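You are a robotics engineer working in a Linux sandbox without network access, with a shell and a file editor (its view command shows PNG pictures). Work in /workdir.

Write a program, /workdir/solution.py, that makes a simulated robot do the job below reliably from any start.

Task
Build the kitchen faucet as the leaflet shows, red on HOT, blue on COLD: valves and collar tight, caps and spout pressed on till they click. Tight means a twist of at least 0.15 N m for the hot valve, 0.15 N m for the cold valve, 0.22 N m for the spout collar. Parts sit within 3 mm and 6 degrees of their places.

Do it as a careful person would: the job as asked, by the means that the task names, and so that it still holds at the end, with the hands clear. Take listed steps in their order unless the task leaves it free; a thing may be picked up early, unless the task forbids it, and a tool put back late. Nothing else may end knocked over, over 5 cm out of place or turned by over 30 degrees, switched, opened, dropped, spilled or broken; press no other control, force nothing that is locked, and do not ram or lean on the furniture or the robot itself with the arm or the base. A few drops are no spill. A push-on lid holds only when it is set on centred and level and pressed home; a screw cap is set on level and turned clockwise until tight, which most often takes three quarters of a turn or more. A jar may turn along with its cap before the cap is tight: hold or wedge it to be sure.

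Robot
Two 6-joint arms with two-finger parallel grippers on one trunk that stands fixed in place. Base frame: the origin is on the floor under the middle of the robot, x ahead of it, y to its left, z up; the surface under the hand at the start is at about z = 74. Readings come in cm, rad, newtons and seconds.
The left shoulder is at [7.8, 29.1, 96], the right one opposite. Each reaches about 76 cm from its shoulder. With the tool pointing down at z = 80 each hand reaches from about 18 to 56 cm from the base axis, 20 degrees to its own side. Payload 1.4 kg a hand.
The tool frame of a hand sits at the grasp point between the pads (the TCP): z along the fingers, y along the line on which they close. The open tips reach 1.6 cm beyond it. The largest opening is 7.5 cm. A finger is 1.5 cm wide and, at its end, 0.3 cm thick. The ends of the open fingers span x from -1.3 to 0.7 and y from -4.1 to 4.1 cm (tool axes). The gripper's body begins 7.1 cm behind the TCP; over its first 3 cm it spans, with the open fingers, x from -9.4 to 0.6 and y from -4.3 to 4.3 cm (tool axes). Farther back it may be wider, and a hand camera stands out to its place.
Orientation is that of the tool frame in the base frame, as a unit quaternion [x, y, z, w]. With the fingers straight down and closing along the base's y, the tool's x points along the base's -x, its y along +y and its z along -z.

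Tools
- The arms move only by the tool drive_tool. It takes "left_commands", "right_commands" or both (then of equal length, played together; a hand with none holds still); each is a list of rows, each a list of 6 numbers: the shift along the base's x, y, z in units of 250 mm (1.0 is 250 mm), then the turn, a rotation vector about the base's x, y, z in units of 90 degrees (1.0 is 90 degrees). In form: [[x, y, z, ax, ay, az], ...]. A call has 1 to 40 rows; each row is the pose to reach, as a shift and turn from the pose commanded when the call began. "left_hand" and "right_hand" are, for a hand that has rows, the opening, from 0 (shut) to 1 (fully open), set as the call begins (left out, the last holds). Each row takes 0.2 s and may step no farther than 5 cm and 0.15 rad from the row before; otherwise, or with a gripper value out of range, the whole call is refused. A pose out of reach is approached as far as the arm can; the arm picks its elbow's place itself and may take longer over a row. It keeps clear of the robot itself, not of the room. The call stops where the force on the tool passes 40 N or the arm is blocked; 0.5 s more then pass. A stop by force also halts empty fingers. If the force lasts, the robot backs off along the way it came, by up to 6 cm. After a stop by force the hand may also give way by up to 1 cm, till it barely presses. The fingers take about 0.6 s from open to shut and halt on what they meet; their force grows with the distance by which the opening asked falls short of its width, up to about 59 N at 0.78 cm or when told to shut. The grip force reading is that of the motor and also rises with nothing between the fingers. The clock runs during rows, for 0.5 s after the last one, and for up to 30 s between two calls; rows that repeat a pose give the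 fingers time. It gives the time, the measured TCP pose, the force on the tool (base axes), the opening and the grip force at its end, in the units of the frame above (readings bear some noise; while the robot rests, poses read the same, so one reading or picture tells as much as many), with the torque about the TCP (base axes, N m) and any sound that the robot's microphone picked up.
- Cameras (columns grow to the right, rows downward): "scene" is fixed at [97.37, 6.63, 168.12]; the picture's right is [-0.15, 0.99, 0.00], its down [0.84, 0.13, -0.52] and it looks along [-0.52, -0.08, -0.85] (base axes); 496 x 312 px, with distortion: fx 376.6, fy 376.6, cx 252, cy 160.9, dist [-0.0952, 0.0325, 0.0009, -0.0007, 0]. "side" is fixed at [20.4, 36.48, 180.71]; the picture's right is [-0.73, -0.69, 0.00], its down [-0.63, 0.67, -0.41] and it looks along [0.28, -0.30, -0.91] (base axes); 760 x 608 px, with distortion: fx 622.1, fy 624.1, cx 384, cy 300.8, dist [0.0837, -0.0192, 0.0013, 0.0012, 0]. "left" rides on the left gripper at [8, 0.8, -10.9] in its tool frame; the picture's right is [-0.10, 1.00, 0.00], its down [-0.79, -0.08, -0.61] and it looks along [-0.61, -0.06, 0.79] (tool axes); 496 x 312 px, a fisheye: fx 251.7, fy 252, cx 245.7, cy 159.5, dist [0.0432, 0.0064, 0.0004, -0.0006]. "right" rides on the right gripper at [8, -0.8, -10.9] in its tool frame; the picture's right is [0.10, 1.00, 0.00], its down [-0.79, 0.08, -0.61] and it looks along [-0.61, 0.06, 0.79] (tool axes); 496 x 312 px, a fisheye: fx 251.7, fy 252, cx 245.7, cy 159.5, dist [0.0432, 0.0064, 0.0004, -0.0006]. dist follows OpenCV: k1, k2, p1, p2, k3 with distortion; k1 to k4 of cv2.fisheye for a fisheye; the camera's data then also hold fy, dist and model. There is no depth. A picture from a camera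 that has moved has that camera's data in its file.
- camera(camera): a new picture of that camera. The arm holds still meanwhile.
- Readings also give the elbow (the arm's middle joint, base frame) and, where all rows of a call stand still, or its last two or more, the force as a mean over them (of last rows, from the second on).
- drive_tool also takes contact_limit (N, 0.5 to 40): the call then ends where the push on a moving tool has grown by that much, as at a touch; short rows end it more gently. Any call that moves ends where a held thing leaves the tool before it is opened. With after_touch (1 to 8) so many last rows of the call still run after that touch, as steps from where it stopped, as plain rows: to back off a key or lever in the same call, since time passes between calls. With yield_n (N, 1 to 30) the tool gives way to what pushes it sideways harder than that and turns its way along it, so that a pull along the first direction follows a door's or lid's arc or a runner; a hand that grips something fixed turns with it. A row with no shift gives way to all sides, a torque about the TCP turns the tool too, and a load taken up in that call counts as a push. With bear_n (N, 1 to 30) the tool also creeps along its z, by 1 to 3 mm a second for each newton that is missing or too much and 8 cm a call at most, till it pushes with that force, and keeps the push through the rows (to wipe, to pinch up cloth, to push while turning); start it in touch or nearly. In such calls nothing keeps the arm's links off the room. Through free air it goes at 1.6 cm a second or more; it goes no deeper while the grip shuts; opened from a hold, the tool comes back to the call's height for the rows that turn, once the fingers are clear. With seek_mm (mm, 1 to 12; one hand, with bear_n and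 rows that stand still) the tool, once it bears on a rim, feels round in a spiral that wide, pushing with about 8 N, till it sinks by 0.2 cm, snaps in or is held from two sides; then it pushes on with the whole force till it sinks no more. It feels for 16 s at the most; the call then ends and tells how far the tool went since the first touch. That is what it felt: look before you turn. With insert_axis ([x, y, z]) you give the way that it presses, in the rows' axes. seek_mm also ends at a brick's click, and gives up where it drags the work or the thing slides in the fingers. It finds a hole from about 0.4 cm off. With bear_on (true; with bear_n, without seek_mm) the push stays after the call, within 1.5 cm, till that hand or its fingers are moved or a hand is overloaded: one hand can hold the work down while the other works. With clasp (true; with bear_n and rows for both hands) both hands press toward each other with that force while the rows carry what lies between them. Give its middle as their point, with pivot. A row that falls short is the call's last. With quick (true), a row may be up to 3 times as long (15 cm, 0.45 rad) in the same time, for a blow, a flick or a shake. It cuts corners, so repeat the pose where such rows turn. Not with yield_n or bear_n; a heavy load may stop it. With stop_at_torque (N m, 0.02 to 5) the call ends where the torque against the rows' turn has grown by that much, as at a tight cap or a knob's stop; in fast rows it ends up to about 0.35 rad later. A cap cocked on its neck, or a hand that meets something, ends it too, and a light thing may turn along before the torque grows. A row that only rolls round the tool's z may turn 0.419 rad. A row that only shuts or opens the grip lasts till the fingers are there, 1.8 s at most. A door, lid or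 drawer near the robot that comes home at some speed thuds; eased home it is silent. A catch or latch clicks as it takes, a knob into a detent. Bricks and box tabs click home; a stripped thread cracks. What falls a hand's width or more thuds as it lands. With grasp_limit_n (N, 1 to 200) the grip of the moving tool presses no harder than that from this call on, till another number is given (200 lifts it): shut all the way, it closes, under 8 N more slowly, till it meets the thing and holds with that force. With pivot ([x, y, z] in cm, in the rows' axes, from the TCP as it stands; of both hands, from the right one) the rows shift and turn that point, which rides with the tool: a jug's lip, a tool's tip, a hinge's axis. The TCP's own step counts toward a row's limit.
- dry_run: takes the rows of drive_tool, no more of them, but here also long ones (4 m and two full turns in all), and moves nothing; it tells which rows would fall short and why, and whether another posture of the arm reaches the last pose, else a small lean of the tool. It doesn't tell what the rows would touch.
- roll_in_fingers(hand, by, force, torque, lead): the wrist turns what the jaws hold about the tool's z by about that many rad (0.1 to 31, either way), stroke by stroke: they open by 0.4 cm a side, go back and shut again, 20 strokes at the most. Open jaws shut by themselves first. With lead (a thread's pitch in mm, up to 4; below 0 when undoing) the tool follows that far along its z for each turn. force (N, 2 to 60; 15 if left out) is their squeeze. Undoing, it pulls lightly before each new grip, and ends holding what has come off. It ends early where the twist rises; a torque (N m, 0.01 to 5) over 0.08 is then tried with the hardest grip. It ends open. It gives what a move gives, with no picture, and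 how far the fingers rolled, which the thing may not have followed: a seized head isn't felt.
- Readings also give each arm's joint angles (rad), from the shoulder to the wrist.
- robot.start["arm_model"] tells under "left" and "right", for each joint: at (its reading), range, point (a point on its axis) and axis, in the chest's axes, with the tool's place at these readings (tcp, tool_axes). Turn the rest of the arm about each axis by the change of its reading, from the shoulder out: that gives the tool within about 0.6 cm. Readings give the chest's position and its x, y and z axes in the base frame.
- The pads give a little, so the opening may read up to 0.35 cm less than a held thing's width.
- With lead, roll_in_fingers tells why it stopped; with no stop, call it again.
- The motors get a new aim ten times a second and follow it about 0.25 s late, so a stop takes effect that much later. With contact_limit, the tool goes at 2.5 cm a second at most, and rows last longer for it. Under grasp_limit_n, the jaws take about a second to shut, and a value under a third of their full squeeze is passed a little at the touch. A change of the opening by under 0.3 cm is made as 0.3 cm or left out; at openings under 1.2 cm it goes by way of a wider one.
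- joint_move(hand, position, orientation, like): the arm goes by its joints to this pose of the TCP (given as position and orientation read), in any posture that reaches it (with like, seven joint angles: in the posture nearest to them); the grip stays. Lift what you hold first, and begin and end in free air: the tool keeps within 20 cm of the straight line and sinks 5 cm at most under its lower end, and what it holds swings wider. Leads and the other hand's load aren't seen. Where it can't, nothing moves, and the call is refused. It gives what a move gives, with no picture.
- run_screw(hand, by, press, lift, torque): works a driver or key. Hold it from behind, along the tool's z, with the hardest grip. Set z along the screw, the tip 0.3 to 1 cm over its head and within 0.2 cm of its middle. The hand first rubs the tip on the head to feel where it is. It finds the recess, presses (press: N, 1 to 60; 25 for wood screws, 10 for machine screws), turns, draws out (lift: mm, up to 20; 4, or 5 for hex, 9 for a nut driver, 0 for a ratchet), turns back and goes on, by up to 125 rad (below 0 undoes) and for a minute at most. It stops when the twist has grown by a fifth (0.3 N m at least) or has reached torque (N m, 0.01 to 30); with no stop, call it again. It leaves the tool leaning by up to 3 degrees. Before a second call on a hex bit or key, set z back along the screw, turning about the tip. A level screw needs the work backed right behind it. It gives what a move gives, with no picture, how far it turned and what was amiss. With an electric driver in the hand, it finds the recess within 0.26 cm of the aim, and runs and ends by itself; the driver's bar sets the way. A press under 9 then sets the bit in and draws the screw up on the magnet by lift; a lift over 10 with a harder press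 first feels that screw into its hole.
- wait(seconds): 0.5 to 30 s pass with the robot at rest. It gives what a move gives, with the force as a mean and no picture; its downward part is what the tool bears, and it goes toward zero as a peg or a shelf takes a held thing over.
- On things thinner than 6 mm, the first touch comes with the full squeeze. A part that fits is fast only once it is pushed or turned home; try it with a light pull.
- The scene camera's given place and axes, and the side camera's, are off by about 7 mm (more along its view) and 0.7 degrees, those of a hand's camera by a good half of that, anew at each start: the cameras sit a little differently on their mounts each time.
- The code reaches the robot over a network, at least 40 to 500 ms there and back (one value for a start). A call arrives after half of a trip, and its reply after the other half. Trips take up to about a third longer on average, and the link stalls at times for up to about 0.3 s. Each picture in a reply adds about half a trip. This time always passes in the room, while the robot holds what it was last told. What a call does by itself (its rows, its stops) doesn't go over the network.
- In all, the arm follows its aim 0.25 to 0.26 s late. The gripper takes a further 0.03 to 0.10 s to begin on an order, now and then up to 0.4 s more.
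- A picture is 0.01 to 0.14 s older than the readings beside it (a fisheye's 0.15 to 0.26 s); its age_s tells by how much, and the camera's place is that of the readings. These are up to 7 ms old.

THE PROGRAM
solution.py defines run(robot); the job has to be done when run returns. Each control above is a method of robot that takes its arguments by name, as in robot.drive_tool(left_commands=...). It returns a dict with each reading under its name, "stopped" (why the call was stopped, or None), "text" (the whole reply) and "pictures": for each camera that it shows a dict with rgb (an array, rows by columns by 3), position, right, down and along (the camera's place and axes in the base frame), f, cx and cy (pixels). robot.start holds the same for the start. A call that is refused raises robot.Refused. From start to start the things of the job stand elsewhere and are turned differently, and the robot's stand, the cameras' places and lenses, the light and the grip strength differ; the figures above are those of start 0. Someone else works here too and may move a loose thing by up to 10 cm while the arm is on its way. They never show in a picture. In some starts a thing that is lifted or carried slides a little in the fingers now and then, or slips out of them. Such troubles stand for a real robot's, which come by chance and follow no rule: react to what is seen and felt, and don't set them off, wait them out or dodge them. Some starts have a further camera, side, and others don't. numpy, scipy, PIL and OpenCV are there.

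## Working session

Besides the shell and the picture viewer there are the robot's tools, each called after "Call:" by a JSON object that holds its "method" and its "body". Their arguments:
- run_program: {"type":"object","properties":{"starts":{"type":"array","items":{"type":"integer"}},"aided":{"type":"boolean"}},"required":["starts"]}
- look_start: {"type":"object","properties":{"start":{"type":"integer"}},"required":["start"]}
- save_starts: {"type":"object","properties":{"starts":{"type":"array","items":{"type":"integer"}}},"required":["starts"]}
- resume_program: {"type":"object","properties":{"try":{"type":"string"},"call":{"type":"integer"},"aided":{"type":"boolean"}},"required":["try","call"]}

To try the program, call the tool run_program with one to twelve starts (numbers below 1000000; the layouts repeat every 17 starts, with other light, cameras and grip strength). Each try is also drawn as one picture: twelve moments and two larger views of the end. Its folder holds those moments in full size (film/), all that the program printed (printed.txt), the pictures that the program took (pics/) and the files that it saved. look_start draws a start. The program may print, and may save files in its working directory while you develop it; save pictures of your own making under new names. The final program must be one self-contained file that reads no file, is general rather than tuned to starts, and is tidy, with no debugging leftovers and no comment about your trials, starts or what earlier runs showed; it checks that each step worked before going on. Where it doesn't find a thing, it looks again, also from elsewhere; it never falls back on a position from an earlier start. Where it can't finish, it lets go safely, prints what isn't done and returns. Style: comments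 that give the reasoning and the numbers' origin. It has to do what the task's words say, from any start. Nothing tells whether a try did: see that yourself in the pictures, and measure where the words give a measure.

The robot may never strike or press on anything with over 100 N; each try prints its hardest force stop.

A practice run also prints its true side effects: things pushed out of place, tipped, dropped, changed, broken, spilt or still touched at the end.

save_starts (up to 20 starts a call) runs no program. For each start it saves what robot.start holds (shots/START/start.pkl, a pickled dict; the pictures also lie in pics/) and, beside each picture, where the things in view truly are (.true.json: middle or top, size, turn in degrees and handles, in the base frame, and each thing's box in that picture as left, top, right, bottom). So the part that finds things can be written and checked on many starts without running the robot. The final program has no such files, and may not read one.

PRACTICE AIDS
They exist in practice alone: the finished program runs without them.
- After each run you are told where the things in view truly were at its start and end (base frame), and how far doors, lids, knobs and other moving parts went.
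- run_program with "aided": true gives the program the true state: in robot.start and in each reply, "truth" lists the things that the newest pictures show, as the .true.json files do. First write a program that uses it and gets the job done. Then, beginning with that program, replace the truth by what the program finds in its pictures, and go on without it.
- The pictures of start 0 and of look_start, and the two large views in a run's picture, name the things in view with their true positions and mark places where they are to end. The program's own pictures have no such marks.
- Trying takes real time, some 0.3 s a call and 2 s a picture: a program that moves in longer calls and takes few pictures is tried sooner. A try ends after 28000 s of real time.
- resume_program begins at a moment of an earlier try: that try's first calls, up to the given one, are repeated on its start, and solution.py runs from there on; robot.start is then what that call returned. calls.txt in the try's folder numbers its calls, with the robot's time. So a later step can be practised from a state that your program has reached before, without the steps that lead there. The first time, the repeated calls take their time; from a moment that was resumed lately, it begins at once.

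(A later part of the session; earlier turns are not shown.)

```bash
cd /workdir && wc -l src/*.py && cat mk.sh && ls runs | tail -15
```

```text
   170 src/10_geo.py
   167 src/20_arm.py
   185 src/30_plan.py
   103 src/40_see.py
   385 src/45_fit.py
    83 src/50_faucet.py
   112 src/55_parts.py
   294 src/60_scene.py
   263 src/65_grips.py
   246 src/70_crew.py
   164 src/75_hands.py
   326 src/80_fit_in.py
   200 src/85_job.py
  2698 total
#!/bin/bash
# mk.sh exp : experiment build from all src modules, the dev harness and a dev file
cd /workdir; cat src/*.py dev/h.py dev/$1.py > solution.py; python3 -m py_compile solution.py
035_start96
035_start97
035_start98
036_start100
036_start101
036_start102
036_start103
036_start104
036_start105
036_start106
036_start107
036_start108
036_start109
036_start110
036_start99
```

```bash
cd /workdir && cat src/65_grips.py
```

```text
# ------------------------------------------------------------------ ways to hold the parts

PAD = np.array([0.05, 0.0, 0.7])     # the point between the pads that is brought onto a part
TILT_STEP = math.radians(7.5)
TILTS = TILT_STEP * np.arange(-24, 24)


class Grip:
    """A place on a part for the pads, which close along its y on that width. Only a grip that
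    builds is steady enough to put the part in; the others serve to move it on the table.
    tilts (rad) is the range in which the tool may lean, if the part's shape doesn't tell that,
    and offer is how the part is held off line as it goes in."""

    def __init__(self, place, width, cost=0.0, builds=True, tilts=None, offer=np.eye(4)):
        self.place, self.width, self.cost, self.builds, self.tilts, self.offer = place, width, cost, builds, tilts, offer
        self.opening = min(width + 2.0, FULL_OPENING)
        self.tools = place @ pointing(0, TILTS) @ shift(*-PAD)

    def holds(self, opening):
        """Whether shut fingers with this opening have the part as meant; the pads give a little."""
        return max(self.width - 0.75, EMPTY) < opening < self.width + 0.5


class Handling:
    """A kind's outline as an obstacle, its grips, and how many turns of it are alike to the hand."""

    def __init__(self, kind, grips, alike=24, solids=None):
        radii, heights = np.hypot(*kind.body[:, :2].T), kind.body[:, 2]
        self.kind, self.grips = kind, grips
        self.solids = solids or [drum(np.eye(4), radii.max() + 0.1, 0, heights.max() + 0.1)]
        self.spins = spin(Z, np.arange(alike) * 2 * math.pi / alike)
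        # Let go at under half the lean at which it would topple, a standing part rocks back.
        self.lean = min(0.45 * math.atan2(radii[heights < 0.2].max(), heights.mean()), 3 * TILT_STEP)
        self.barred = {grip: self.barred_tilts(grip) for grip in grips}

    def barred_tilts(self, grip):
        """The tilts at which the shutting hand would meet a thicker piece of the part first."""
        if grip.tilts is not None:
            return (TILTS < grip.tilts[0]) | (TILTS > grip.tilts[1])
        return np.array([Fingers(grip.width + 0.3, tool).contains(self.kind.points).any() for tool in grip.tools])

    def clear_way(self, tool):
        """How far a hand at this pose, in the part's frame, has to draw back to be clear of the part."""
        x, y, z = carry(inverse(tool), self.kind.points).T
        return np.clip(TIP + 2.0 - z[(np.abs(y) < 4.5) & (x > -6) & (x < 2)].min(), 4.0, 9.0)


def end_to_end(length, cost):
    return Grip(shift(z=length / 2) @ spin(X, math.pi / 2), length, cost, builds=False)


def on_arc(angle, turn):
    """A grip on the spout's arc, angle from its top toward the outlet. The farther it is from
    the foot, the more the push that seats the spout twists it in the fingers."""
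    lever = ARC_RADIUS * (1 + math.sin(angle))
    return Grip(shift(-lever, 0, ARC_HEIGHT + ARC_RADIUS * math.cos(angle)) @ spin(Z, turn), 1.8, (lever / 9) ** 2)


def by_wall(side, builds):
    """The soft seal only stays round if it is pinched by its wall, with one fingertip in its hole.
    It is offered to its post with its free side low and a little beyond, to hook in behind that.
    A hand that leans far reaches farther, but can't do this."""
    return Grip(shift(0, 1.385 * side, 1.1), 0.63, builds=builds, tilts=(-0.01, 0.55) if builds else (0.55, 0.95),
                offer=shift(y=-0.25 * side) @ spin(X, 0.18 * side))


def valve_handling(kind):
    return Handling(kind, [Grip(shift(z=5.1), 0.7), Grip(shift(z=1.55), 2.9, 0.7, builds=False), end_to_end(6.7, 2.5)],
                    solids=[drum(np.eye(4), 1.5, 0, 3.7), drum(np.eye(4), 0.7, 3.7, 6.7)])


def cap_handling(kind):
    """A cap is put on held high, or the fingertips would land on the handle before it clicks."""
    return Handling(kind, [Grip(shift(z=1.35), 1.94), Grip(shift(z=0.5), 1.94, 0.5, builds=False)])


HANDLING = {each.kind: each for each in [
    Handling(WASHER, [Grip(shift(z=2.25), 0.54), Grip(shift(z=0.5), 1.84, 1.0, builds=False)]),
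    valve_handling(HOT_VALVE), valve_handling(COLD_VALVE),
    Handling(SHROUD, [Grip(shift(z=2.3), 4.2)]),
    # A handle is held by two opposite balls; in a tight place, by the nearest one alone.
    Handling(HANDLE, [Grip(shift(z=0.8), 6.0)] + [Grip(shift(-2.58, 0, 0.8) @ spin(Z, turn), 1.24, 1.5, builds=False, tilts=(0.0, 1.1))
                                                  for turn in (-0.35, 0.0, 0.35)], alike=4),
    cap_handling(HOT_CAP), cap_handling(COLD_CAP),
    Handling(SEAL, [by_wall(side, builds) for builds in (True, False) for side in (-1, 1)]),
    Handling(COLLAR, [Grip(shift(z=3.3), 3.3), end_to_end(4.8, 1.5)]),
    Handling(SPOUT, [on_arc(angle, 0) for angle in (-0.6, -0.15, 0.35, 0.8)] + [on_arc(-0.6, math.pi)]
             + [Grip(shift(z=6.5) @ spin(Z, turn), 1.8, 1.5) for turn in (-math.pi / 2, math.pi / 2)], alike=1,
             solids=[drum(np.eye(4), 1.1, 0, 13), block(shift(-ARC_RADIUS), 6.4, 0.9, 13, 17.1),
                     drum(shift(-2 * ARC_RADIUS), 1.1, 8.7, 13)])]}


def solids_of(things):
    return [solid for thing in things for solid in placed(thing.pose, HANDLING[thing.shape].solids)]


def upright(pose):
    return abs(pose[2, 2]) > 0.8


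# ------------------------------------------------------------------ choosing a way

class Move:
    """A part's way from one place to the next: the tool's poses where it takes it and lets go,
    and the pose in which it then rests, which is None if that is its place in the faucet.
    risk is the share of the cost that lies in taking it."""

    def __init__(self, cost=np.inf, arm=None, grip=None, pick=None, put=None, rest=None, risk=np.inf):
        self.cost, self.arm, self.grip, self.pick, self.put, self.rest, self.risk = cost, arm, grip, pick, put, rest, risk


def likeness(tools, others):
    """For each tool pose, about how many of the others are much the same."""
    return sum(np.exp(-(angle_between(other, tools) / 0.4) ** 2 - ((place_of(tools) - place_of(other)) ** 2).sum(-1) / 9)
               for other in others)


class Planner:
    """Finds the next move that brings a part nearer to its goal.

    Where no grip suits both its place and the goal, the part is set down on the way: standing
    if that can be done, else lying but better turned. The part must keep clear of things, and an
    arm of solids[arm]; shunned are tool poses at which something went wrong before."""

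    RESTAGING = 1.5      # the cost of setting a part down and taking it anew

    def __init__(self, kind, scene, things, solids, shunned):
        self.kind, self.scene, self.things, self.solids, self.shunned = kind, scene, things, solids, shunned
        self.handling = HANDLING[kind]
        self.ways = [(arm, grip) for arm in solids for grip in self.handling.grips]

    def reaches(self, arm, grip, pose, wanted, askews=(0.0,), lift=3.0, on_ground=True):
        """For each wanted tilt of the grip: the least cost of having the hand on a part at this
        pose, and the tool's pose for it. A lying part may be taken askew; it swivels as the fingers shut."""
        tools = pose @ self.handling.spins[:, None] @ (grip.tools if on_ground else grip.offer @ grip.tools)
        pads = carry(tools, [PAD])[..., 0, :]
        askew = np.reshape(askews, (-1, 1, 1))
        tools = shift(*np.moveaxis(pads, -1, 0)) @ spin(Z, askew) @ shift(*np.moveaxis(-pads, -1, 0)) @ tools
        costs = 3 * askew ** 2 + 4 * tools[..., 2, 1] ** 2
        able = wanted & (tools[..., 2, 2] < -0.35) & (np.abs(tools[..., 2, 1]) < 0.6)
        able[able] = arm.room(tools[able]) > 0.04
        some = tools[able]
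        if on_ground:       # the fingertips stay 2 mm over it, so the pads may have to go higher on the part
            tips = carry(some, hand_shape(arm.side, grip.opening)[0][:, :3])
            rise = np.maximum((self.scene.ground(tips) + 0.2 - tips[..., 2]).max(-1, initial=0), 0)
            tools[able] = some = raised(some, rise)
            costs[able] += np.where(rise < 1.0, 3 * rise ** 2, np.inf)
        way = np.array([some, backed(some, 1.2), backed(some, 2.5), backed(some, 5.0), raised(some, lift)])
        costs[able] += np.array([0.8, 0.4, 0.3, 0.3, 0.3]) @ strain(arm, way, grip.opening, self.solids[arm])
        costs[able] += 0.15 * solve_joints(arm.side, some)[0][:, 5] ** 2      # other things alike, the wrist stays straight
        costs[able] += 3 * likeness(some, self.shunned)
        if len(askews) > 1:
            able &= costs < 12
            local = inverse(tools[able]) @ pose
            able[able] = ~np.any([Fingers(grip.opening - 0.4, shift(z=-back)).contains(carry(local, self.kind.points)).any(-1)
                                  for back in (0, 1.5, 3)], axis=0)
        costs = np.where(able, costs, np.inf).reshape(-1, len(TILTS))
        best = costs.argmin(0), np.arange(len(TILTS))
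        return costs[best], tools.reshape(-1, len(TILTS), 4, 4)[best]

    def builds(self, goal, lift):
        """For each arm, grip and tilt, the move's end that puts the part in at the goal."""
        ends = {}
        for arm, grip in self.ways:
            costs, tools = self.reaches(arm, grip, goal, ~self.handling.barred[grip] & grip.builds, lift=lift, on_ground=False)
            # With the fingers nearly upright the push goes straight through the grip. Leaning
            # backward, the hand sees the part end-on and stands in the other one's view.
            costs = costs + 2 * (TILTS - 0.15) ** 2 + 8 * np.minimum(TILTS, 0) ** 2
            ends[arm, grip] = [Move(cost, put=tool) for cost, tool in zip(costs, tools)]
        return ends

    def best(self, pose, ends, askews=(0.0,)):
        """The cheapest move that begins with the part at this pose and has one of these ends."""
        moves = [Move()]
        for arm, grip in self.ways:
            onward = np.array([end.cost for end in ends[arm, grip]])
            costs, tools = self.reaches(arm, grip, pose, np.isfinite(onward), askews)
            k = np.argmin(costs + onward)
            end = ends[arm, grip][k]
            moves.append(Move(costs[k] + onward[k] + grip.cost, arm, grip, tools[k], end.put, end.rest, costs[k]))
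        return min(moves, key=lambda move: move.cost)

    def widened(self, ends, rests, keep=True):
        """The ends that leave the part at one of the rests for a further move, and the given ones if kept."""
        wider = {way: [move if keep else Move() for move in moves] for way, moves in ends.items()}
        for rest in rests:
            onward = self.best(rest, ends).cost + self.RESTAGING
            most = int((self.handling.lean if upright(rest) else 3 * TILT_STEP) / TILT_STEP + 0.1)
            for arm, grip in self.ways if onward < 20 else []:
                free = ~self.handling.barred[grip]
                costs, tools = self.reaches(arm, grip, rest, free)
                # Held at a neighbouring tilt, the part is let go leaning and drops into its rest.
                for k, lean in itertools.product(np.flatnonzero(costs < 20), range(-most, most + 1)):
                    held, cost = (k + lean) % len(TILTS), onward + costs[k] + 0.4 * lean ** 2
                    if free[held] and cost < wider[arm, grip][held].cost:
                        wider[arm, grip][held] = Move(cost, put=tools[k], rest=rest)
        return wider

    def plan(self, pose, goal, lift, for_later=False):
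        """The first move of the best way to the goal; for later, that one has to end on the table."""
        askews = (0.0,) if upright(pose) else np.radians([0, 15, -15, 30, -30])
        spots = free_spots(self.scene, self.things)
        standing = [shift(*spot) for spot in spots if self.kind is not SPOUT]
        lying = [shift(*spot) @ spin(Z, yaw) @ rest for spot in spots[:4] for yaw in np.arange(8) * math.pi / 4
                 for rest in self.kind.rests if not upright(rest)]
        ends = self.builds(goal, lift)
        if for_later:
            return self.best(pose, self.widened(ends, standing, keep=False), askews)
        for rests, good_enough in (([], 2.5), (standing, 7.0), (lying, np.inf)):
            ends = self.widened(ends, rests)
            move = self.best(pose, ends, askews)
            if move.cost < good_enough:
                break
        return move

    def shove(self, part):
        """The way to push a part to a handier place with the shut fingertips: what speaks against
        it, the arm, the tool's pose behind the part, and the shift."""
        body, angles = carry(part.pose, self.kind.points), np.radians(np.arange(0, 360, 15))
        ways = np.c_[np.cos(angles), np.sin(angles), 0 * angles]
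        lengths = np.arange(11.0)
        shifts = ways[:, None] * lengths[:, None]
        room = np.min([solid.gap(body + shifts[..., None, :]).min(-1) for solid in self.things], axis=0)
        clear = np.minimum.accumulate(room, 1) > min(room[0, 0], 0.3) - 0.15
        worth = handiness(self.scene, self.things, (part.middle + shifts) * [1, 1, 0] + TABLE * UP)[0] + 0.1 * np.minimum(lengths, 7)
        worth[~clear | (lengths < 3)] = -np.inf
        shifts = shifts[np.arange(len(ways)), worth.argmax(1)]
        # The fingertips go down behind what lies in their path, to the height of the part's underside.
        along, across = (body - part.middle) @ ways.T, (body - part.middle) @ np.cross(UP, ways).T
        starts = part.middle + ways * (np.where(np.abs(across) < 1.2, along, 0).min(0) - 1.2)[:, None]
        starts[:, 2] = body[:, 2].min() + 0.3
        turns = (pointing(*np.meshgrid(np.radians(np.arange(-180, 180, 20)), np.arange(0, 1.1, 0.2)))[..., None, :, :]
                 @ spin(X, [0.0, -0.35, 0.35]) @ shift(z=-TIP)).reshape(-1, 4, 4)
        tools, best = frame(starts)[:, None] @ turns, (np.inf, np.inf, None, None, None)
        for arm, k in itertools.product(self.solids, np.flatnonzero(np.isfinite(worth.max(1)))):
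            solids, start = self.solids[arm], tools[k]
            risks = (strain(arm, np.array([start, backed(start, 2.5), backed(start, 5.0)]), 0.0, solids + solids_of([part])).sum(0)
                     + strain(arm, frame(shifts[k] * [[0.5], [1.0]])[:, None] @ start, 0.0, solids).sum(0)) / 2
            costs = risks + 3 * likeness(start, self.shunned) + 1 + start[:, 2, 2] - worth[k].max()
            best = min(best, (costs.min(), risks[costs.argmin()], arm, start[costs.argmin()], shifts[k]), key=lambda way: way[0])
        return best[1:]


def handiness(scene, solids, places):
    """How good places on the table are for a part: with room round them, handy for an arm or both, and off the edge."""
    room = np.min([solid.gap(places + 1.0 * UP) for solid in solids], axis=0)
    spans = np.linalg.norm(places[..., None, :2] - [arm_base(side)[:2] for side in SIDES.values()], axis=-1)
    worth = np.minimum(room, 8) - 0.15 * np.abs(spans.min(-1) - 34) - 0.1 * (spans.max(-1) - 45).clip(0, 15)
    return worth - 0.25 * np.maximum(14 - scene.to_edge(places), 0), room


def free_spots(scene, solids, count=9):
    """The handiest places on the table, well apart."""
    places = carry(scene.faucet.pose, [(x, y, TABLE) for x in np.arange(-22, 20, 1.5) for y in np.arange(-42, 43, 1.5)])
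    worth, room = handiness(scene, solids, places)
    worth[(room < 4) | (places[:, 0] < 22)] = -np.inf
    spots = []
    while len(spots) < count and worth.max() > -np.inf:
        spots.append(places[worth.argmax()])
        worth[np.linalg.norm(places - spots[-1], axis=1) < 7] = -np.inf
    return spots
```

```bash
cd /workdir && cat src/*.py > solution.py && python3 -m py_compile solution.py && grep -n "truth\|open(\|pickle" solution.py; cat src/85_job.py
```

```text
# ------------------------------------------------------------------ the job

class Defeat(Exception):
    """The job can't be finished."""


class Job(Fitter):
    """Builds the faucet step by step, and takes a step up anew where it goes wrong."""

    def __init__(self, robot):
        super().__init__(robot)
        self.left = list(STEPS)      # the steps that aren't done yet
        self.current = None          # the one that was last taken up
        self.parts = {}              # for each step, the part that is built in

    def next_move(self, part, step, for_later=False):
        """The move that brings this loose part nearer to its place."""
        return self.planner(part).plan(part.pose, self.goal(step, step.release), self.approach_height(step) - step.release, for_later)

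    def candidates(self, step):
        """The loose parts for this step, the one farthest to its side first."""
        parts = [part for part in self.scene.loose if part.shape is step.kind]
        return sorted(parts, key=lambda part: -step.side * carry(inverse(self.scene.front()), part.middle)[1])

    def find(self, step):
        """A loose part for this step; if none is known, it is looked for, ever more closely."""
        for away in (30.0, 24.0, 20.0):
            if not self.candidates(step) and step.kind in COLOURS:
                self.search_faucet()
            if not self.candidates(step):
                self.search([], away=away)
        if not self.candidates(step):
            raise Defeat(f"no {step.kind.name} was found")
        return self.candidates(step)[0]

    def size_up(self, part, step, for_later):
        """The part as it shows from close by, its next move, and the pictures that the moving arm took of it."""
        arm = self.next_move(part, step, for_later).arm or self.nearest_arm(part.middle)
        for _ in range(2):       # an arm finds its way best by its own camera
            part, pictures = self.inspect(part, arm)
            move = self.next_move(part, step, for_later)
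            if move.arm in (arm, None):
                break
            arm = move.arm
        return part, move, [picture for picture in pictures if picture.arm is move.arm]

    def fetch(self, step, for_later=False):
        """Pick up a part for this step; returns the move that it is taken for."""
        part, move, pictures = self.size_up(self.find(step), step, for_later)
        for _ in range(3):
            if move.risk > 7 and self.shove(part, move.risk - 3):
                part, move, pictures = self.size_up(part, step, for_later)
        if move.cost > 30:
            self.scene.doubt(part, faulty=True)
            raise Setback(f"the {step.kind.name} is out of reach")
        self.park(self.other(move.arm))
        self.take(move, part, pictures)
        return move

    def bring_forward(self, step):
        """Move this step's part now if it will be hard to get at once the faucet has grown beside it."""
        scene, earlier = self.scene, STEPS[:STEPS.index(step)]
        parts = self.candidates(step)
        if not parts or not over(scene.on_faucet([block(shift(8.0), 20, 25, 0, 1)]), parts[0].middle[None])[0]:
            return
        self.scene = copy.copy(scene)
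        self.scene.built = [Thing(each.kind, self.goal(each, each.seated)) for each in earlier]
        self.scene.loose = [part for part in scene.loose if part.shape in [each.kind for each in STEPS[len(earlier):]]]
        later = self.next_move(parts[0], step).cost
        self.scene = scene
        if later > 3 and self.next_move(parts[0], step, for_later=True).cost < later - 0.5:
            move = self.fetch(step, for_later=True)
            self.keep_at(self.set_down, move.arm, move.put, move.rest)

    def keep_at(self, action, arm, *arguments):
        """Do something with the held part. While that stays in the hand, a further try risks
        less than laying it aside, above all with the spout, which would fall over."""
        for left in reversed(range(4 if arm.held.shape is SPOUT else 2)):
            try:
                return action(arm, *arguments)
            except Setback:
                if not left or arm.held is None or arm.slipped or arm.width < EMPTY:
                    raise
                self.daring += 1.5

    def put_in(self, step):
        # A part that has fallen from the hand and isn't found nearby may have fallen onto its place.
        again, self.current = self.current is step, step
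        self.scene.loose = [part for part in self.scene.loose if not (again and self.hangs_on_post(step, part))]
        if again and step.kind in self.scene.missing() and self.confirm(self.nearest_arm(place_of(self.goal(step, 0))), step):
            return
        for _ in range(4):
            move = self.fetch(step)
            if move.rest is None:
                break
            self.keep_at(self.set_down, move.arm, move.put, move.rest)
        else:
            raise Setback(f"the {step.name} couldn't be brought into a good grip")
        arm, opening, clicks = move.arm, move.grip.opening, self.rig.clicks
        self.keep_at(self.insert, arm, step, move.put)
        if step.kind is SEAL:
            self.slip_on(arm)
            opening = 2.0       # the inner fingertip opens across the post's top
        part = arm.holding()
        self.scene.lost.append(part)      # until it is seen again
        self.let_go(arm, opening, HANDLING[step.kind].clear_way(inverse(arm.held.pose)))
        if not self.confirm(arm, step, part.pose, self.rig.clicks > clicks):
            raise Setback(f"the {step.name} doesn't sit well")

    def confirm(self, arm, step, pose=None, clicked=False):
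        """Whether this step's part is built in. If it is seen at its place but isn't, it counts as loose."""
        seen, sits = self.check(arm, step, pose)
        for _ in range(5):
            if not sits and seen.rating > 0.45 and self.hangs_on_post(step, seen):
                seen, sits = self.check(self.ease_down(step, seen), step, seen.pose)
        goal = self.goal(step, step.rests_at)
        # Only its click tells that a pressed part is home, and that is believed unless the part shows elsewhere.
        built = clicked and (seen.rating < 0.6 or distance(place_of(seen.pose), place_of(goal)) < 0.8) if step.push else sits
        if built:
            self.parts[step] = Thing(step.kind, turned_like(goal, seen.pose, 0.0))
            self.scene.built.append(self.parts[step])
        elif seen.rating > 0.6:
            self.scene.loose.append(Thing(step.kind, seen.pose))
        self.scene.lost = [part for part in self.scene.lost if part.shape in self.scene.missing()]
        return built

    def do(self, step):
        if step not in self.parts:
            self.put_in(step)
        if step.twist:
            self.screw(step, self.parts[step])
        if step.kind is SPOUT:
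            self.square_up(step, self.parts[step])
        self.left.remove(step)

    def heed_pops(self):
        """A pop tells that a pressed part has been knocked loose, so the one nearest to the hand is put on anew."""
        while self.rig.pops:
            place, pressed = self.rig.pops.pop(), [step for step in self.parts if step.push]
            if pressed:
                step = min(pressed, key=lambda step: distance(place[:2], self.parts[step].middle[:2]))
                self.scene.built.remove(self.parts[step])
                self.scene.loose.append(self.parts.pop(step))
                self.left.insert(0, step)

    def recover(self):
        """Empty the hands, and look round the places where parts were lost."""
        for arm in self.arms:
            if arm.held is not None:
                if arm.slipped or arm.width < EMPTY:
                    self.scene.lost.append(arm.holding())
                    arm.held, arm.slipped = None, False
                    arm.nudge(3.0 * UP, step=1.0)
                else:
                    self.lay_aside(arm)
        while self.scene.lost:
            part = self.scene.lost[0]
            self.search([], near=part.middle, reach=10.0 + part.shape.size)
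            self.scene.lost = [other for other in self.scene.lost if other is not part]

    def persist(self, action, *arguments, tries=7):
        for k in range(tries):
            self.daring = 1.5 * max(k - 1, 0)
            try:
                if k:
                    self.recover()
                return action(*arguments)
            except Setback as setback:
                print(f"Setback: {setback}")
        raise Defeat("it went wrong too often")

    def build(self):
        for step in STEPS:
            self.persist(self.bring_forward, step)
        while self.left:
            self.persist(self.do, self.left[0])
            self.heed_pops()

    def stand_down(self):
        """Put away what is held, and take the hands clear."""
        for arm in sorted(self.arms, key=lambda arm: arm.held is None):
            with contextlib.suppress(Setback):
                if arm.held is not None:
                    self.lay_aside(arm)
        for arm in self.arms[::-1] + self.arms:      # one may be in the other's way
            with contextlib.suppress(Setback):
                self.park(arm)


def run(robot):
    job = Job(robot)
    try:
        job.persist(job.survey, tries=2)
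        job.build()
    except Defeat as defeat:
        print(f"Giving up: {defeat}")
    job.stand_down()
    print("Not done: " + ", ".join(step.name for step in job.left) if job.left else "The faucet is built.")
```

```bash
cd /workdir && cat src/75_hands.py src/30_plan.py
```

```text
# ------------------------------------------------------------------ taking and putting

class Hands(Crew):
    """Takes parts, sets them down and feels for what they meet."""

    def __init__(self, robot):
        super().__init__(robot)
        self.shunned = []        # tool poses at which a part couldn't be taken or moved

    def planner(self, part):
        """A planner for this part, which knows of everything else as an obstacle."""
        rest = copy.copy(self)
        rest.scene = copy.copy(self.scene)
        rest.scene.loose, rest.scene.built = ([other for other in parts if other is not part] for parts in (self.scene.loose, self.scene.built))
        return Planner(part.shape, rest.scene, rest.things(), {arm: rest.solids(arm, other_parked=True) for arm in self.arms}, self.shunned)

    def approach(self, arm, goal):
        """Move gently to the goal; tells whether the hand got there without meeting anything."""
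        for _ in range(5):       # friction can feign a touch, so go on while there is headway
            before = place_of(arm.pose)
            arrived = arm.drive(goal, step=1.0, contact_limit=8) and arm.catch_up(goal, contact_limit=8)
            if arrived or distance(before, place_of(arm.pose)) < 0.15:
                break
        if distance(place_of(arm.pose), place_of(goal)) < 0.8 and arm.settle(goal, 0.1):
            return True
        self.relax(arm)
        return False

    def sink(self, arm, depth, push, steer=lambda: np.zeros(3), done=lambda: False):
        """Lower the hand in steps of 2 mm by depth, or till it stalls and pushes with that force.
        Tells whether it got that deep freely. steer() gives the sideways error to take out on the way."""
        heights, free = [arm.pose[2, 3]], []
        for _ in range(int(depth / 0.2 + push) + 8):
            left = depth - (heights[0] - heights[-1])
            stalled = len(heights) > 2 and heights[-3] - heights[-1] < 0.2
            force = arm.reading("force")[2] - min(np.median(free or [8.0]), 8.0)
            if left < 0.05 or done() or force > (push if stalled else push + 12):
                return left < 0.05 and force < push / 2
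            self.insist(arm.nudge(0.6 * steer() - np.clip(left, 0.12, 0.2) * UP, rest=1))
            heights.append(arm.pose[2, 3])
            # While the hand keeps up with its steps, the force that is read is only the joints' friction.
            if len(free) < 2 or heights[-2] - heights[-1] > 0.12 and len(free) < 4:
                free.append(arm.reading("force")[2])
        return False

    def press(self, arm, push):
        """Push down till something clicks, with about that force at most. The soft arm would
        swerve and tilt under the load and jam the part, so that is taken out at each step."""
        start, clicks = arm.pose, self.rig.clicks
        for _ in range(45):
            way, about = place_of(start) - place_of(arm.pose), rotvec_between(arm.pose, start)
            if self.rig.clicks > clicks or arm.reading("force")[2] > push or way[2] > 1.2:
                break
            self.insist(arm.nudge(0.7 * beyond(way * [1, 1, 0], 0.08) - 0.15 * UP, 0.7 * beyond(about, 0.007), rest=1))

    def relax(self, arm):
        """Take the push off: the soft joints would spring as the fingers open."""
        self.insist(arm.drive(arm.pose))

    def take(self, move, part, pictures):
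        """Pick the loose part up. The pictures are close ones of the same arm."""
        arm, grip, kind = move.arm, move.grip, part.shape
        back = HANDLING[kind].clear_way(inverse(part.pose) @ move.pick)
        self.shunned.append(move.pick)      # unless it turns out well
        self.go(arm, backed(move.pick, back), opening=grip.opening)

        # A last look shows whether it is still there, and from where it counts most.
        last = self.look(arm)
        seen = self.scene.rested(part.located(pictures[-2:] + [last], spread_of(0.25, (0.02, 0.02, 0.06)), self.scene.hiding()))
        if any(fit.picture is last and fit.count > 25 and fit.support < 0.4 * kind.usual for fit in seen.fits):
            raise Setback(f"the {kind.name} doesn't show where it should")
        tool = seen.pose @ inverse(part.pose) @ move.pick
        flat = np.ptp(carry(seen.pose, kind.body)[:, 2]) < 0.9
        if not self.approach(arm, raised(tool, 0.4 * flat)):
            self.withdraw(arm, back)
            raise Setback(f"the fingers met something on their way to the {kind.name}")
        if flat:     # a flat thing is only caught with the fingertips right on the ground
            self.sink(arm, 1.2, 2.5, steer=lambda: (place_of(tool) - place_of(arm.pose)) * [1, 1, 0])
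            self.relax(arm)
        arm.hold_still(6, opening=0.0)
        if not grip.holds(arm.width):
            self.let_go(arm, grip.opening, back)
            raise Setback(f"the fingers didn't catch the {kind.name}")
        self.shunned.pop()
        self.scene.loose.remove(part)
        pose = inverse(arm.pose) @ seen.pose
        if kind.period:      # of its like turns, the one that has the grip's place at the pads
            pose = min(pose @ spin(Z, np.arange(0, 6.2, kind.period)), key=lambda pose: distance(carry(pose, place_of(grip.place)), PAD))
        elif abs(pose[1, 2]) < 0.7:      # a round part is taken to lie with its y along the hand's
            pose = pose @ spin(Z, heading(pose[1]) - math.pi / 2)
        arm.held, arm.grip = Thing(kind, centred(pose, grip)), grip
        pops = len(self.rig.pops)
        self.insist(arm.nudge((3.0 + 1.0 * (kind is SPOUT)) * UP, step=1.0))
        del self.rig.pops[pops:]      # it may have come off a place where it was half clipped on

    def shove(self, part, most):
        """Push a loose part out of a tight place, if there is a way that risks no more than that."""
        risk, arm, start, way = self.planner(part).shove(part)
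        if risk > min(most, 25):
            return False
        self.shunned.append(start)
        self.park(self.other(arm))
        self.go(arm, backed(start, 5.0), opening=0.0)
        if self.approach(arm, start):
            self.approach(arm, frame(way + 0.6 * unit(way)) @ start)      # the first 6 mm only close the gap
            part.pose = frame(beyond((place_of(arm.pose) - place_of(start)) * [1, 1, 0], 0.6)) @ part.pose
            self.insist(arm.drive(frame(-0.6 * unit(way)) @ arm.pose))
        self.withdraw(arm, 5.0)
        return True

    def withdraw(self, arm, way):
        """Draw the fingers back along their length, and a little upward."""
        self.insist(arm.drive(raised(backed(arm.pose, way), 0.6), step=1.5))

    def let_go(self, arm, opening, way):
        self.relax(arm)
        arm.hold_still(2, opening=opening)
        arm.held = None
        if arm.width < opening - 0.6:      # they have run into something, and would wedge against it
            arm.hold_still(1, opening=max(arm.width - 0.3, 0.0))
        self.withdraw(arm, way)

    def set_down(self, arm, put, rest=None):
        """Leave the held part on the table, with the tool at about this pose, to be taken anew.

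        Unless it is known in which rest it will end, it is looked for afterwards."""
        kind, opening = arm.held.shape, min(arm.width + 2.0, FULL_OPENING)
        lowest = carry(put @ arm.held.pose, kind.body)[:, 2].min() - 0.05
        above = raised(put, TABLE + 0.9 - lowest)
        self.go(arm, raised(above, 2.5))
        self.approach(arm, above)
        self.sink(arm, 2.0, 3.0)
        part, way = arm.holding(), HANDLING[kind].clear_way(inverse(arm.held.pose))
        if rest is not None:
            part.pose = turned_like(shift(*(part.middle - carry(rest, kind.middle))[:2]) @ rest, part.pose, 0.0)
        self.relax(arm)
        (self.scene.lost if rest is None else self.scene.loose).append(part)
        self.let_go(arm, opening, way)

    def lay_aside(self, arm):
        """Set the held part down on a free spot; it is tipped only as far as the hand needs to reach the table."""
        spots, puts, costs = free_spots(self.scene, self.things()), [], []
        for tip in (0.0, -0.35, 0.35, -0.7, 0.7):
            tool = arm.pose @ spin(Y, tip)
            part = Thing(arm.held.shape, tool @ arm.held.pose)
            lowest = min(carry(part.pose, part.shape.body)[:, 2].min(), lowest_tip(arm.side, arm.width + 2.0, tool) - 0.2)
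            for spot, yaw in itertools.product(spots, np.radians(np.arange(-180, 180, 20))):
                puts.append(shift(*spot) @ spin(Z, yaw) @ shift(*-part.middle[:2], -lowest) @ tool)
                costs.append(6 * abs(tip))
        puts = np.array(puts)
        self.park(self.other(arm))
        costs += strain(arm, np.array([puts, raised(puts, 3.5), backed(puts, 5.0)]), FULL_OPENING, self.solids(arm)).sum(0)
        costs += 0.03 * np.linalg.norm(place_of(puts) - place_of(arm.pose), axis=1) + 0.2 * angle_between(puts, arm.pose)
        self.set_down(arm, puts[costs.argmin()])


def centred(pose, grip):
    """A part's pose in the tool frame once the shutting fingers have centred it and, if it lay askew, squared it."""
    pad = carry(pose, place_of(grip.place))
    axis = pose[:3, 2] if abs(pose[1, 2]) < 0.7 else pose[:3, 2] * np.sign(pose[1, 2])
    square = unit(axis * ([1, 0, 1] if abs(pose[1, 2]) < 0.7 else [0, 1, 0]))
    return frame(pad * [1, 0, 1], np.cross(axis, square)) @ shift(*-pad) @ pose


# ------------------------------------------------------------------ keeping clear

class Solid:
    """A box, or a cylinder round its z, given by the pose of its middle and its half sizes."""

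    def __init__(self, pose, half, is_round=False):
        self.pose, self.half, self.is_round = pose, np.array(half, float), is_round

    def beyond(self, points):
        """How far the points lie outside along each of its axes."""
        x, y, z = np.abs(self.pose[:3, :3].T @ points.reshape(-1, 3).T - (place_of(self.pose) @ self.pose[:3, :3])[:, None])
        x, y = (np.sqrt(x * x + y * y), 0 * y) if self.is_round else (x, y)
        return [(way - half).reshape(points.shape[:-1]) for way, half in zip((x, y, z), self.half)]

    def gap(self, points):
        x, y, z = self.beyond(points)
        return np.sqrt(sum(np.maximum(way, 0) ** 2 for way in (x, y, z))) + np.minimum(np.maximum(np.maximum(x, y), z), 0)

    def contains(self, points):
        x, y, z = self.beyond(points)
        return (x < -0.05) & (y < -0.05) & (z < -0.05)

    def edges(self, eye, spacing):
        return np.zeros((0, 12))


def block(pose, half_x, half_y, low, high):
    return Solid(pose @ shift(z=(low + high) / 2), (half_x, half_y, (high - low) / 2))


def drum(pose, radius, low, high):
    return Solid(pose @ shift(z=(low + high) / 2), (radius, radius, (high - low) / 2), True)


def placed(pose, solids):
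    """Copies of the solids, carried by pose; none if there is no pose."""
    return [] if pose is None else [Solid(pose @ solid.pose, solid.half, solid.is_round) for solid in solids]


# The shelf that the arms stand on, their shoulders and the mast between them, as the cameras
# show them, with the centimetre or two that the robot keeps away from them.
PLATFORM = block(shift(3.5), 13.6, 45.5, 78.7, 87.6)
TRUNK = [PLATFORM, block(shift(3.5), 14.6, 45.5, 86.5, 88.5), drum(shift(-5.5), 6.0, 86.0, 200.0)] + [
    drum(shift(6.0, 30.0 * side), 6.0, 86.0, 104.0) for side in (-1, 1)]

# A finger is a triangular plate, as the hand's own camera shows it. Rows: tool z, x of its far
# edge, and how far its inner and its outer face lie beyond the pad (cm).
FINGER = np.array([[1.57, -0.41, 0.0, 0.27], [0.6, -1.26, 0.0, 0.45], [-0.45, -2.23, 0.04, 0.65],
                   [-1.2, -2.93, 0.09, 0.79], [-2.7, -4.33, 0.2, 1.44], [-4.5, -7.5, 0.3, 2.22],
                   [-5.3, -10.0, 0.3, 2.42], [-6.2, -10.0, 0.3, 2.43]])
FINGER_NEAR_EDGE = 0.67
TIP = FINGER[0, 0]


def hand_shape(side, opening):
    """The gripper as groups of balls (x, y, z, radius) in its tool frame: tips, fingers, body, camera."""
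    rows = []
    for z, far, _, thick in FINGER:
        across = np.linspace(far, FINGER_NEAR_EDGE, 2 + int(-far / 1.6))
        rows.append([(x, sign * (opening / 2 + thick), z, 0) for x in across for sign in (-1, 1)]
                    + [(x, sign * opening / 2, z, 0) for x in across[[0, -1]] for sign in (-1, 1)])
    body = [(x, y, -8.3, 1.3) for x in np.linspace(-8.4, -0.6, 5) for y in (-3.1, -1, 1, 3.1)]
    body += [(x, y * opening, -5.3, 0) for x in (-10, 0.6) for y in (-0.25, 0, 0.25)]      # the racks between the fingers
    motor = [(-4.4, 0, z, 3.0) for z in (-11, -14, -17, -20)]
    camera = [(x, 0.4 * side, -12, 0.6) for x in (0, 2, 4, 6)] + [(8.7, 0.8 * side, -11.8, 1.7)]
    return [np.array(group, float) for group in (rows[0], rows[1], sum(rows[2:5], []), sum(rows[5:], body), motor, camera)]


def lowest_tip(side, opening, tool):
    """The height of the fingertips' lowest corner."""
    return carry(tool, hand_shape(side, opening)[0][:, :3])[:, 2].min()


WRIST_BALLS = np.array([[3.0, 0, 0, 3.4], [6.0, 0, 0, 3.4], [4.0, 0, 4.0, 3.4], [0, 0, 7.4, 4.5]])
FOREARM_BALLS = np.array([[0.0, 0, 0, 4.5]] + [[x, 0, 6.0, 3.5] for x in (6, 10, 14, 18, 22)])


def arm_solids(arm, tool):
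    """An arm at this tool pose as an obstacle, with the 2 cm that the robot keeps between its arms."""
    side, q = arm.side, solve_joints(arm.side, tool)[0]
    links = [block(tool @ shift(-3.0), 6.0, 6.5, -7.0, 3.0), block(tool @ shift(0.5), 12.0, 6.3, -15.0, -5.0),
             drum(tool @ shift(-4.4), 5.0, -25.0, -7.0), block(wrist_link(side, q) @ shift(2.5), 9.0, 5.5, -5.5, 13.0),
             block(forearm_link(side, q) @ shift(11.0), 17.0, 5.5, -2.0, 11.5), block(upper_link(side, q), 6.5, 6.5, 0.0, UPPER_ARM)]
    return [Solid(link.pose, link.half + arm.rig.berth, link.is_round) for link in links]


def gaps(arm, poses, opening, solids, load=None):
    """Least distance, up to 3 cm, of the arm and its load (balls in the tool frame) to each solid, at each pose.

    The fingers' ends are meant to come close to things, so their distances count severalfold."""
    q = solve_joints(arm.side, poses)[0]
    groups = [(poses, balls, scale) for balls, scale in zip(hand_shape(arm.side, opening), (3.5, 2, 1, 1, 1, 1))]
    groups += [(wrist_link(arm.side, q), WRIST_BALLS, 1), (forearm_link(arm.side, q), FOREARM_BALLS, 1)]
    groups += [] if load is None else [(poses, load, 1)]
    result = np.full((len(poses), len(solids)), 3.0)
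    for frames, balls, scale in groups:
        middle = balls[:, :3].mean(0)
        size = (np.linalg.norm(balls[:, :3] - middle, axis=1) + balls[:, 3]).max()
        middles = carry(frames, [middle])[:, 0]
        for k, solid in enumerate(solids):
            near = solid.gap(middles) < size + 3 / scale
            if near.any():
                gap = (solid.gap(carry(frames[near], balls[:, :3])) - balls[:, 3]).min(1)
                result[near, k] = np.minimum(result[near, k], gap * scale)
    return result


def strain(arm, poses, opening, solids, margin=1.2):
    """What speaks against each pose: 0 if all is margin away, some units if tight, infinite if out of reach."""
    room = arm.room(poses)
    cost = np.full(room.shape, np.inf)
    able = room > 0.04
    gap = gaps(arm, poses[able], opening, solids)
    cost[able] = ((np.maximum(margin - gap, 0) ** 2).sum(1) + 20 * np.maximum(0.3 - gap, 0).sum(1)
                  + 10 * np.maximum(0.3 - room[able], 0) ** 2)
    return cost


def detours(arm, start, goal, laden):
    """Lists of poses that a way from start to goal may pass, the plainest first."""
    def lifted(T, height, reach=99):
        out = place_of(T)[:2] - arm_base(arm.side)[:2]
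        return shift(*-unit(out) * max(0.0, np.linalg.norm(out) - reach), max(0.0, height - T[2, 3])) @ T

    # Up, across and down; where that isn't enough, the arm is drawn in and the hand drawn back as well.
    for back, reach, height in itertools.product((0.0, 6.0), (99, 40, 28), (0, 81, 85, 89, 93, 98, 104, 112)):
        first, last = backed(start, back), backed(goal, back)
        yield [first, lifted(first, height, reach), lifted(last, height, reach), last]
    # A load may also go round things, and stay low till it is near its goal.
    halfway = forward(arm.side, solve_joints(arm.side, np.array([start, goal]))[0].mean(0))
    across = np.cross(UP, place_of(goal) - place_of(start))
    for aside, height in itertools.product((0.0, 0.15, -0.15, 0.3, -0.3, 0.5, -0.5) * laden, start[2, 3] + np.array([0, 2, 4, 6.5, 9])):
        middle = halfway.copy()
        middle[:3, 3] = np.r_[((place_of(start) + place_of(goal)) / 2 + aside * across)[:2], height]
        back = (place_of(middle) - place_of(goal)) * [1, 1, 0]
        near = shift(*unit(back) * min(np.linalg.norm(back), 11.0)) @ goal
        end = [raised(near, height - goal[2, 3]), near] if height < goal[2, 3] - 2 else [lifted(goal, height)]
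        yield [lifted(start, height), middle] + end


def route(arm, start, goal, solids, load=None, hazard=None):
    """Poses from start to goal along the first detour that is clear, or else the clearest one,
    and how much room is lacking on it (cm). Between its corners the joints turn evenly.
    With a load, the detours are tried in the order of their hazard(places of the load)."""
    ends, limits = solve_joints(arm.side, np.array([start, goal]))[0], (JOINT_RANGE + [0.1, -0.1]).T
    limits[0, 2] = FOREARM_BEND + 0.45      # at full stretch the arm lags far, and its force can't be reckoned

    def within_limits(q):
        low, high = limits + joint_errors(q, arm.errors)
        low, high = np.minimum(low, ends.min(0)), np.maximum(high, ends.max(0))
        # Shoulder and wrist make up for a further bend of the elbow, so that the hand only draws in.
        return np.clip(q + max(low[2] - q[2], 0.0) * np.array([0, -0.5, 1, -0.5, 0, 0]), low, high)

    def way(detour):
        corners = [ends[0], *map(within_limits, solve_joints(arm.side, np.array(detour))[0]), ends[1]]
        legs = [np.linspace(a, b, 2 + int(np.abs(b - a).max() / 0.04))[1:] for a, b in zip(corners, corners[1:])]
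        return forward(arm.side, np.concatenate(legs))

    ways, best = map(way, detours(arm, start, goal, load is not None)), None
    if load is not None:
        ways = sorted(ways, key=lambda poses: hazard(carry(poses, [load[:, :3].mean(0)])[:, 0]))
    for poses in ways:
        gap = gaps(arm, np.r_[poses, [start, goal]], arm.opening, solids, load)
        # The ends may be tight; the need for room grows with the distance from them.
        needs = [np.minimum(tight, 0.5) + 0.3 * (np.linalg.norm(place_of(poses) - place_of(T), axis=1)
                                                 + 10 * angle_between(T, poses))[:, None] for T, tight in zip((start, goal), gap[-2:])]
        lack = (np.minimum(np.minimum(*needs), 2.2) - gap[:-2]).max()
        lack += 5 * max(0.0, (np.minimum(gap[-2:].min(0), 0.4) - gap[:-2]).max() - 0.2)      # a touch is worse still
        if best is None or lack < best[1] - 0.1:
            best = poses, lack
        if lack < 0.1:
            break
    return thinned(start, best[0]), best[1]


def thinned(start, poses):
    """Leave out poses while the steps stay under 3.4 cm and 0.135 rad, which one row can do."""
    kept, last = [], start
    for pose, following in zip(poses, poses[1:]):
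        if distance(place_of(last), place_of(following)) > 3.4 or angle_between(last, following) > 0.135:
            kept.append(pose)
            last = pose
    return np.array(kept + [poses[-1]])
```

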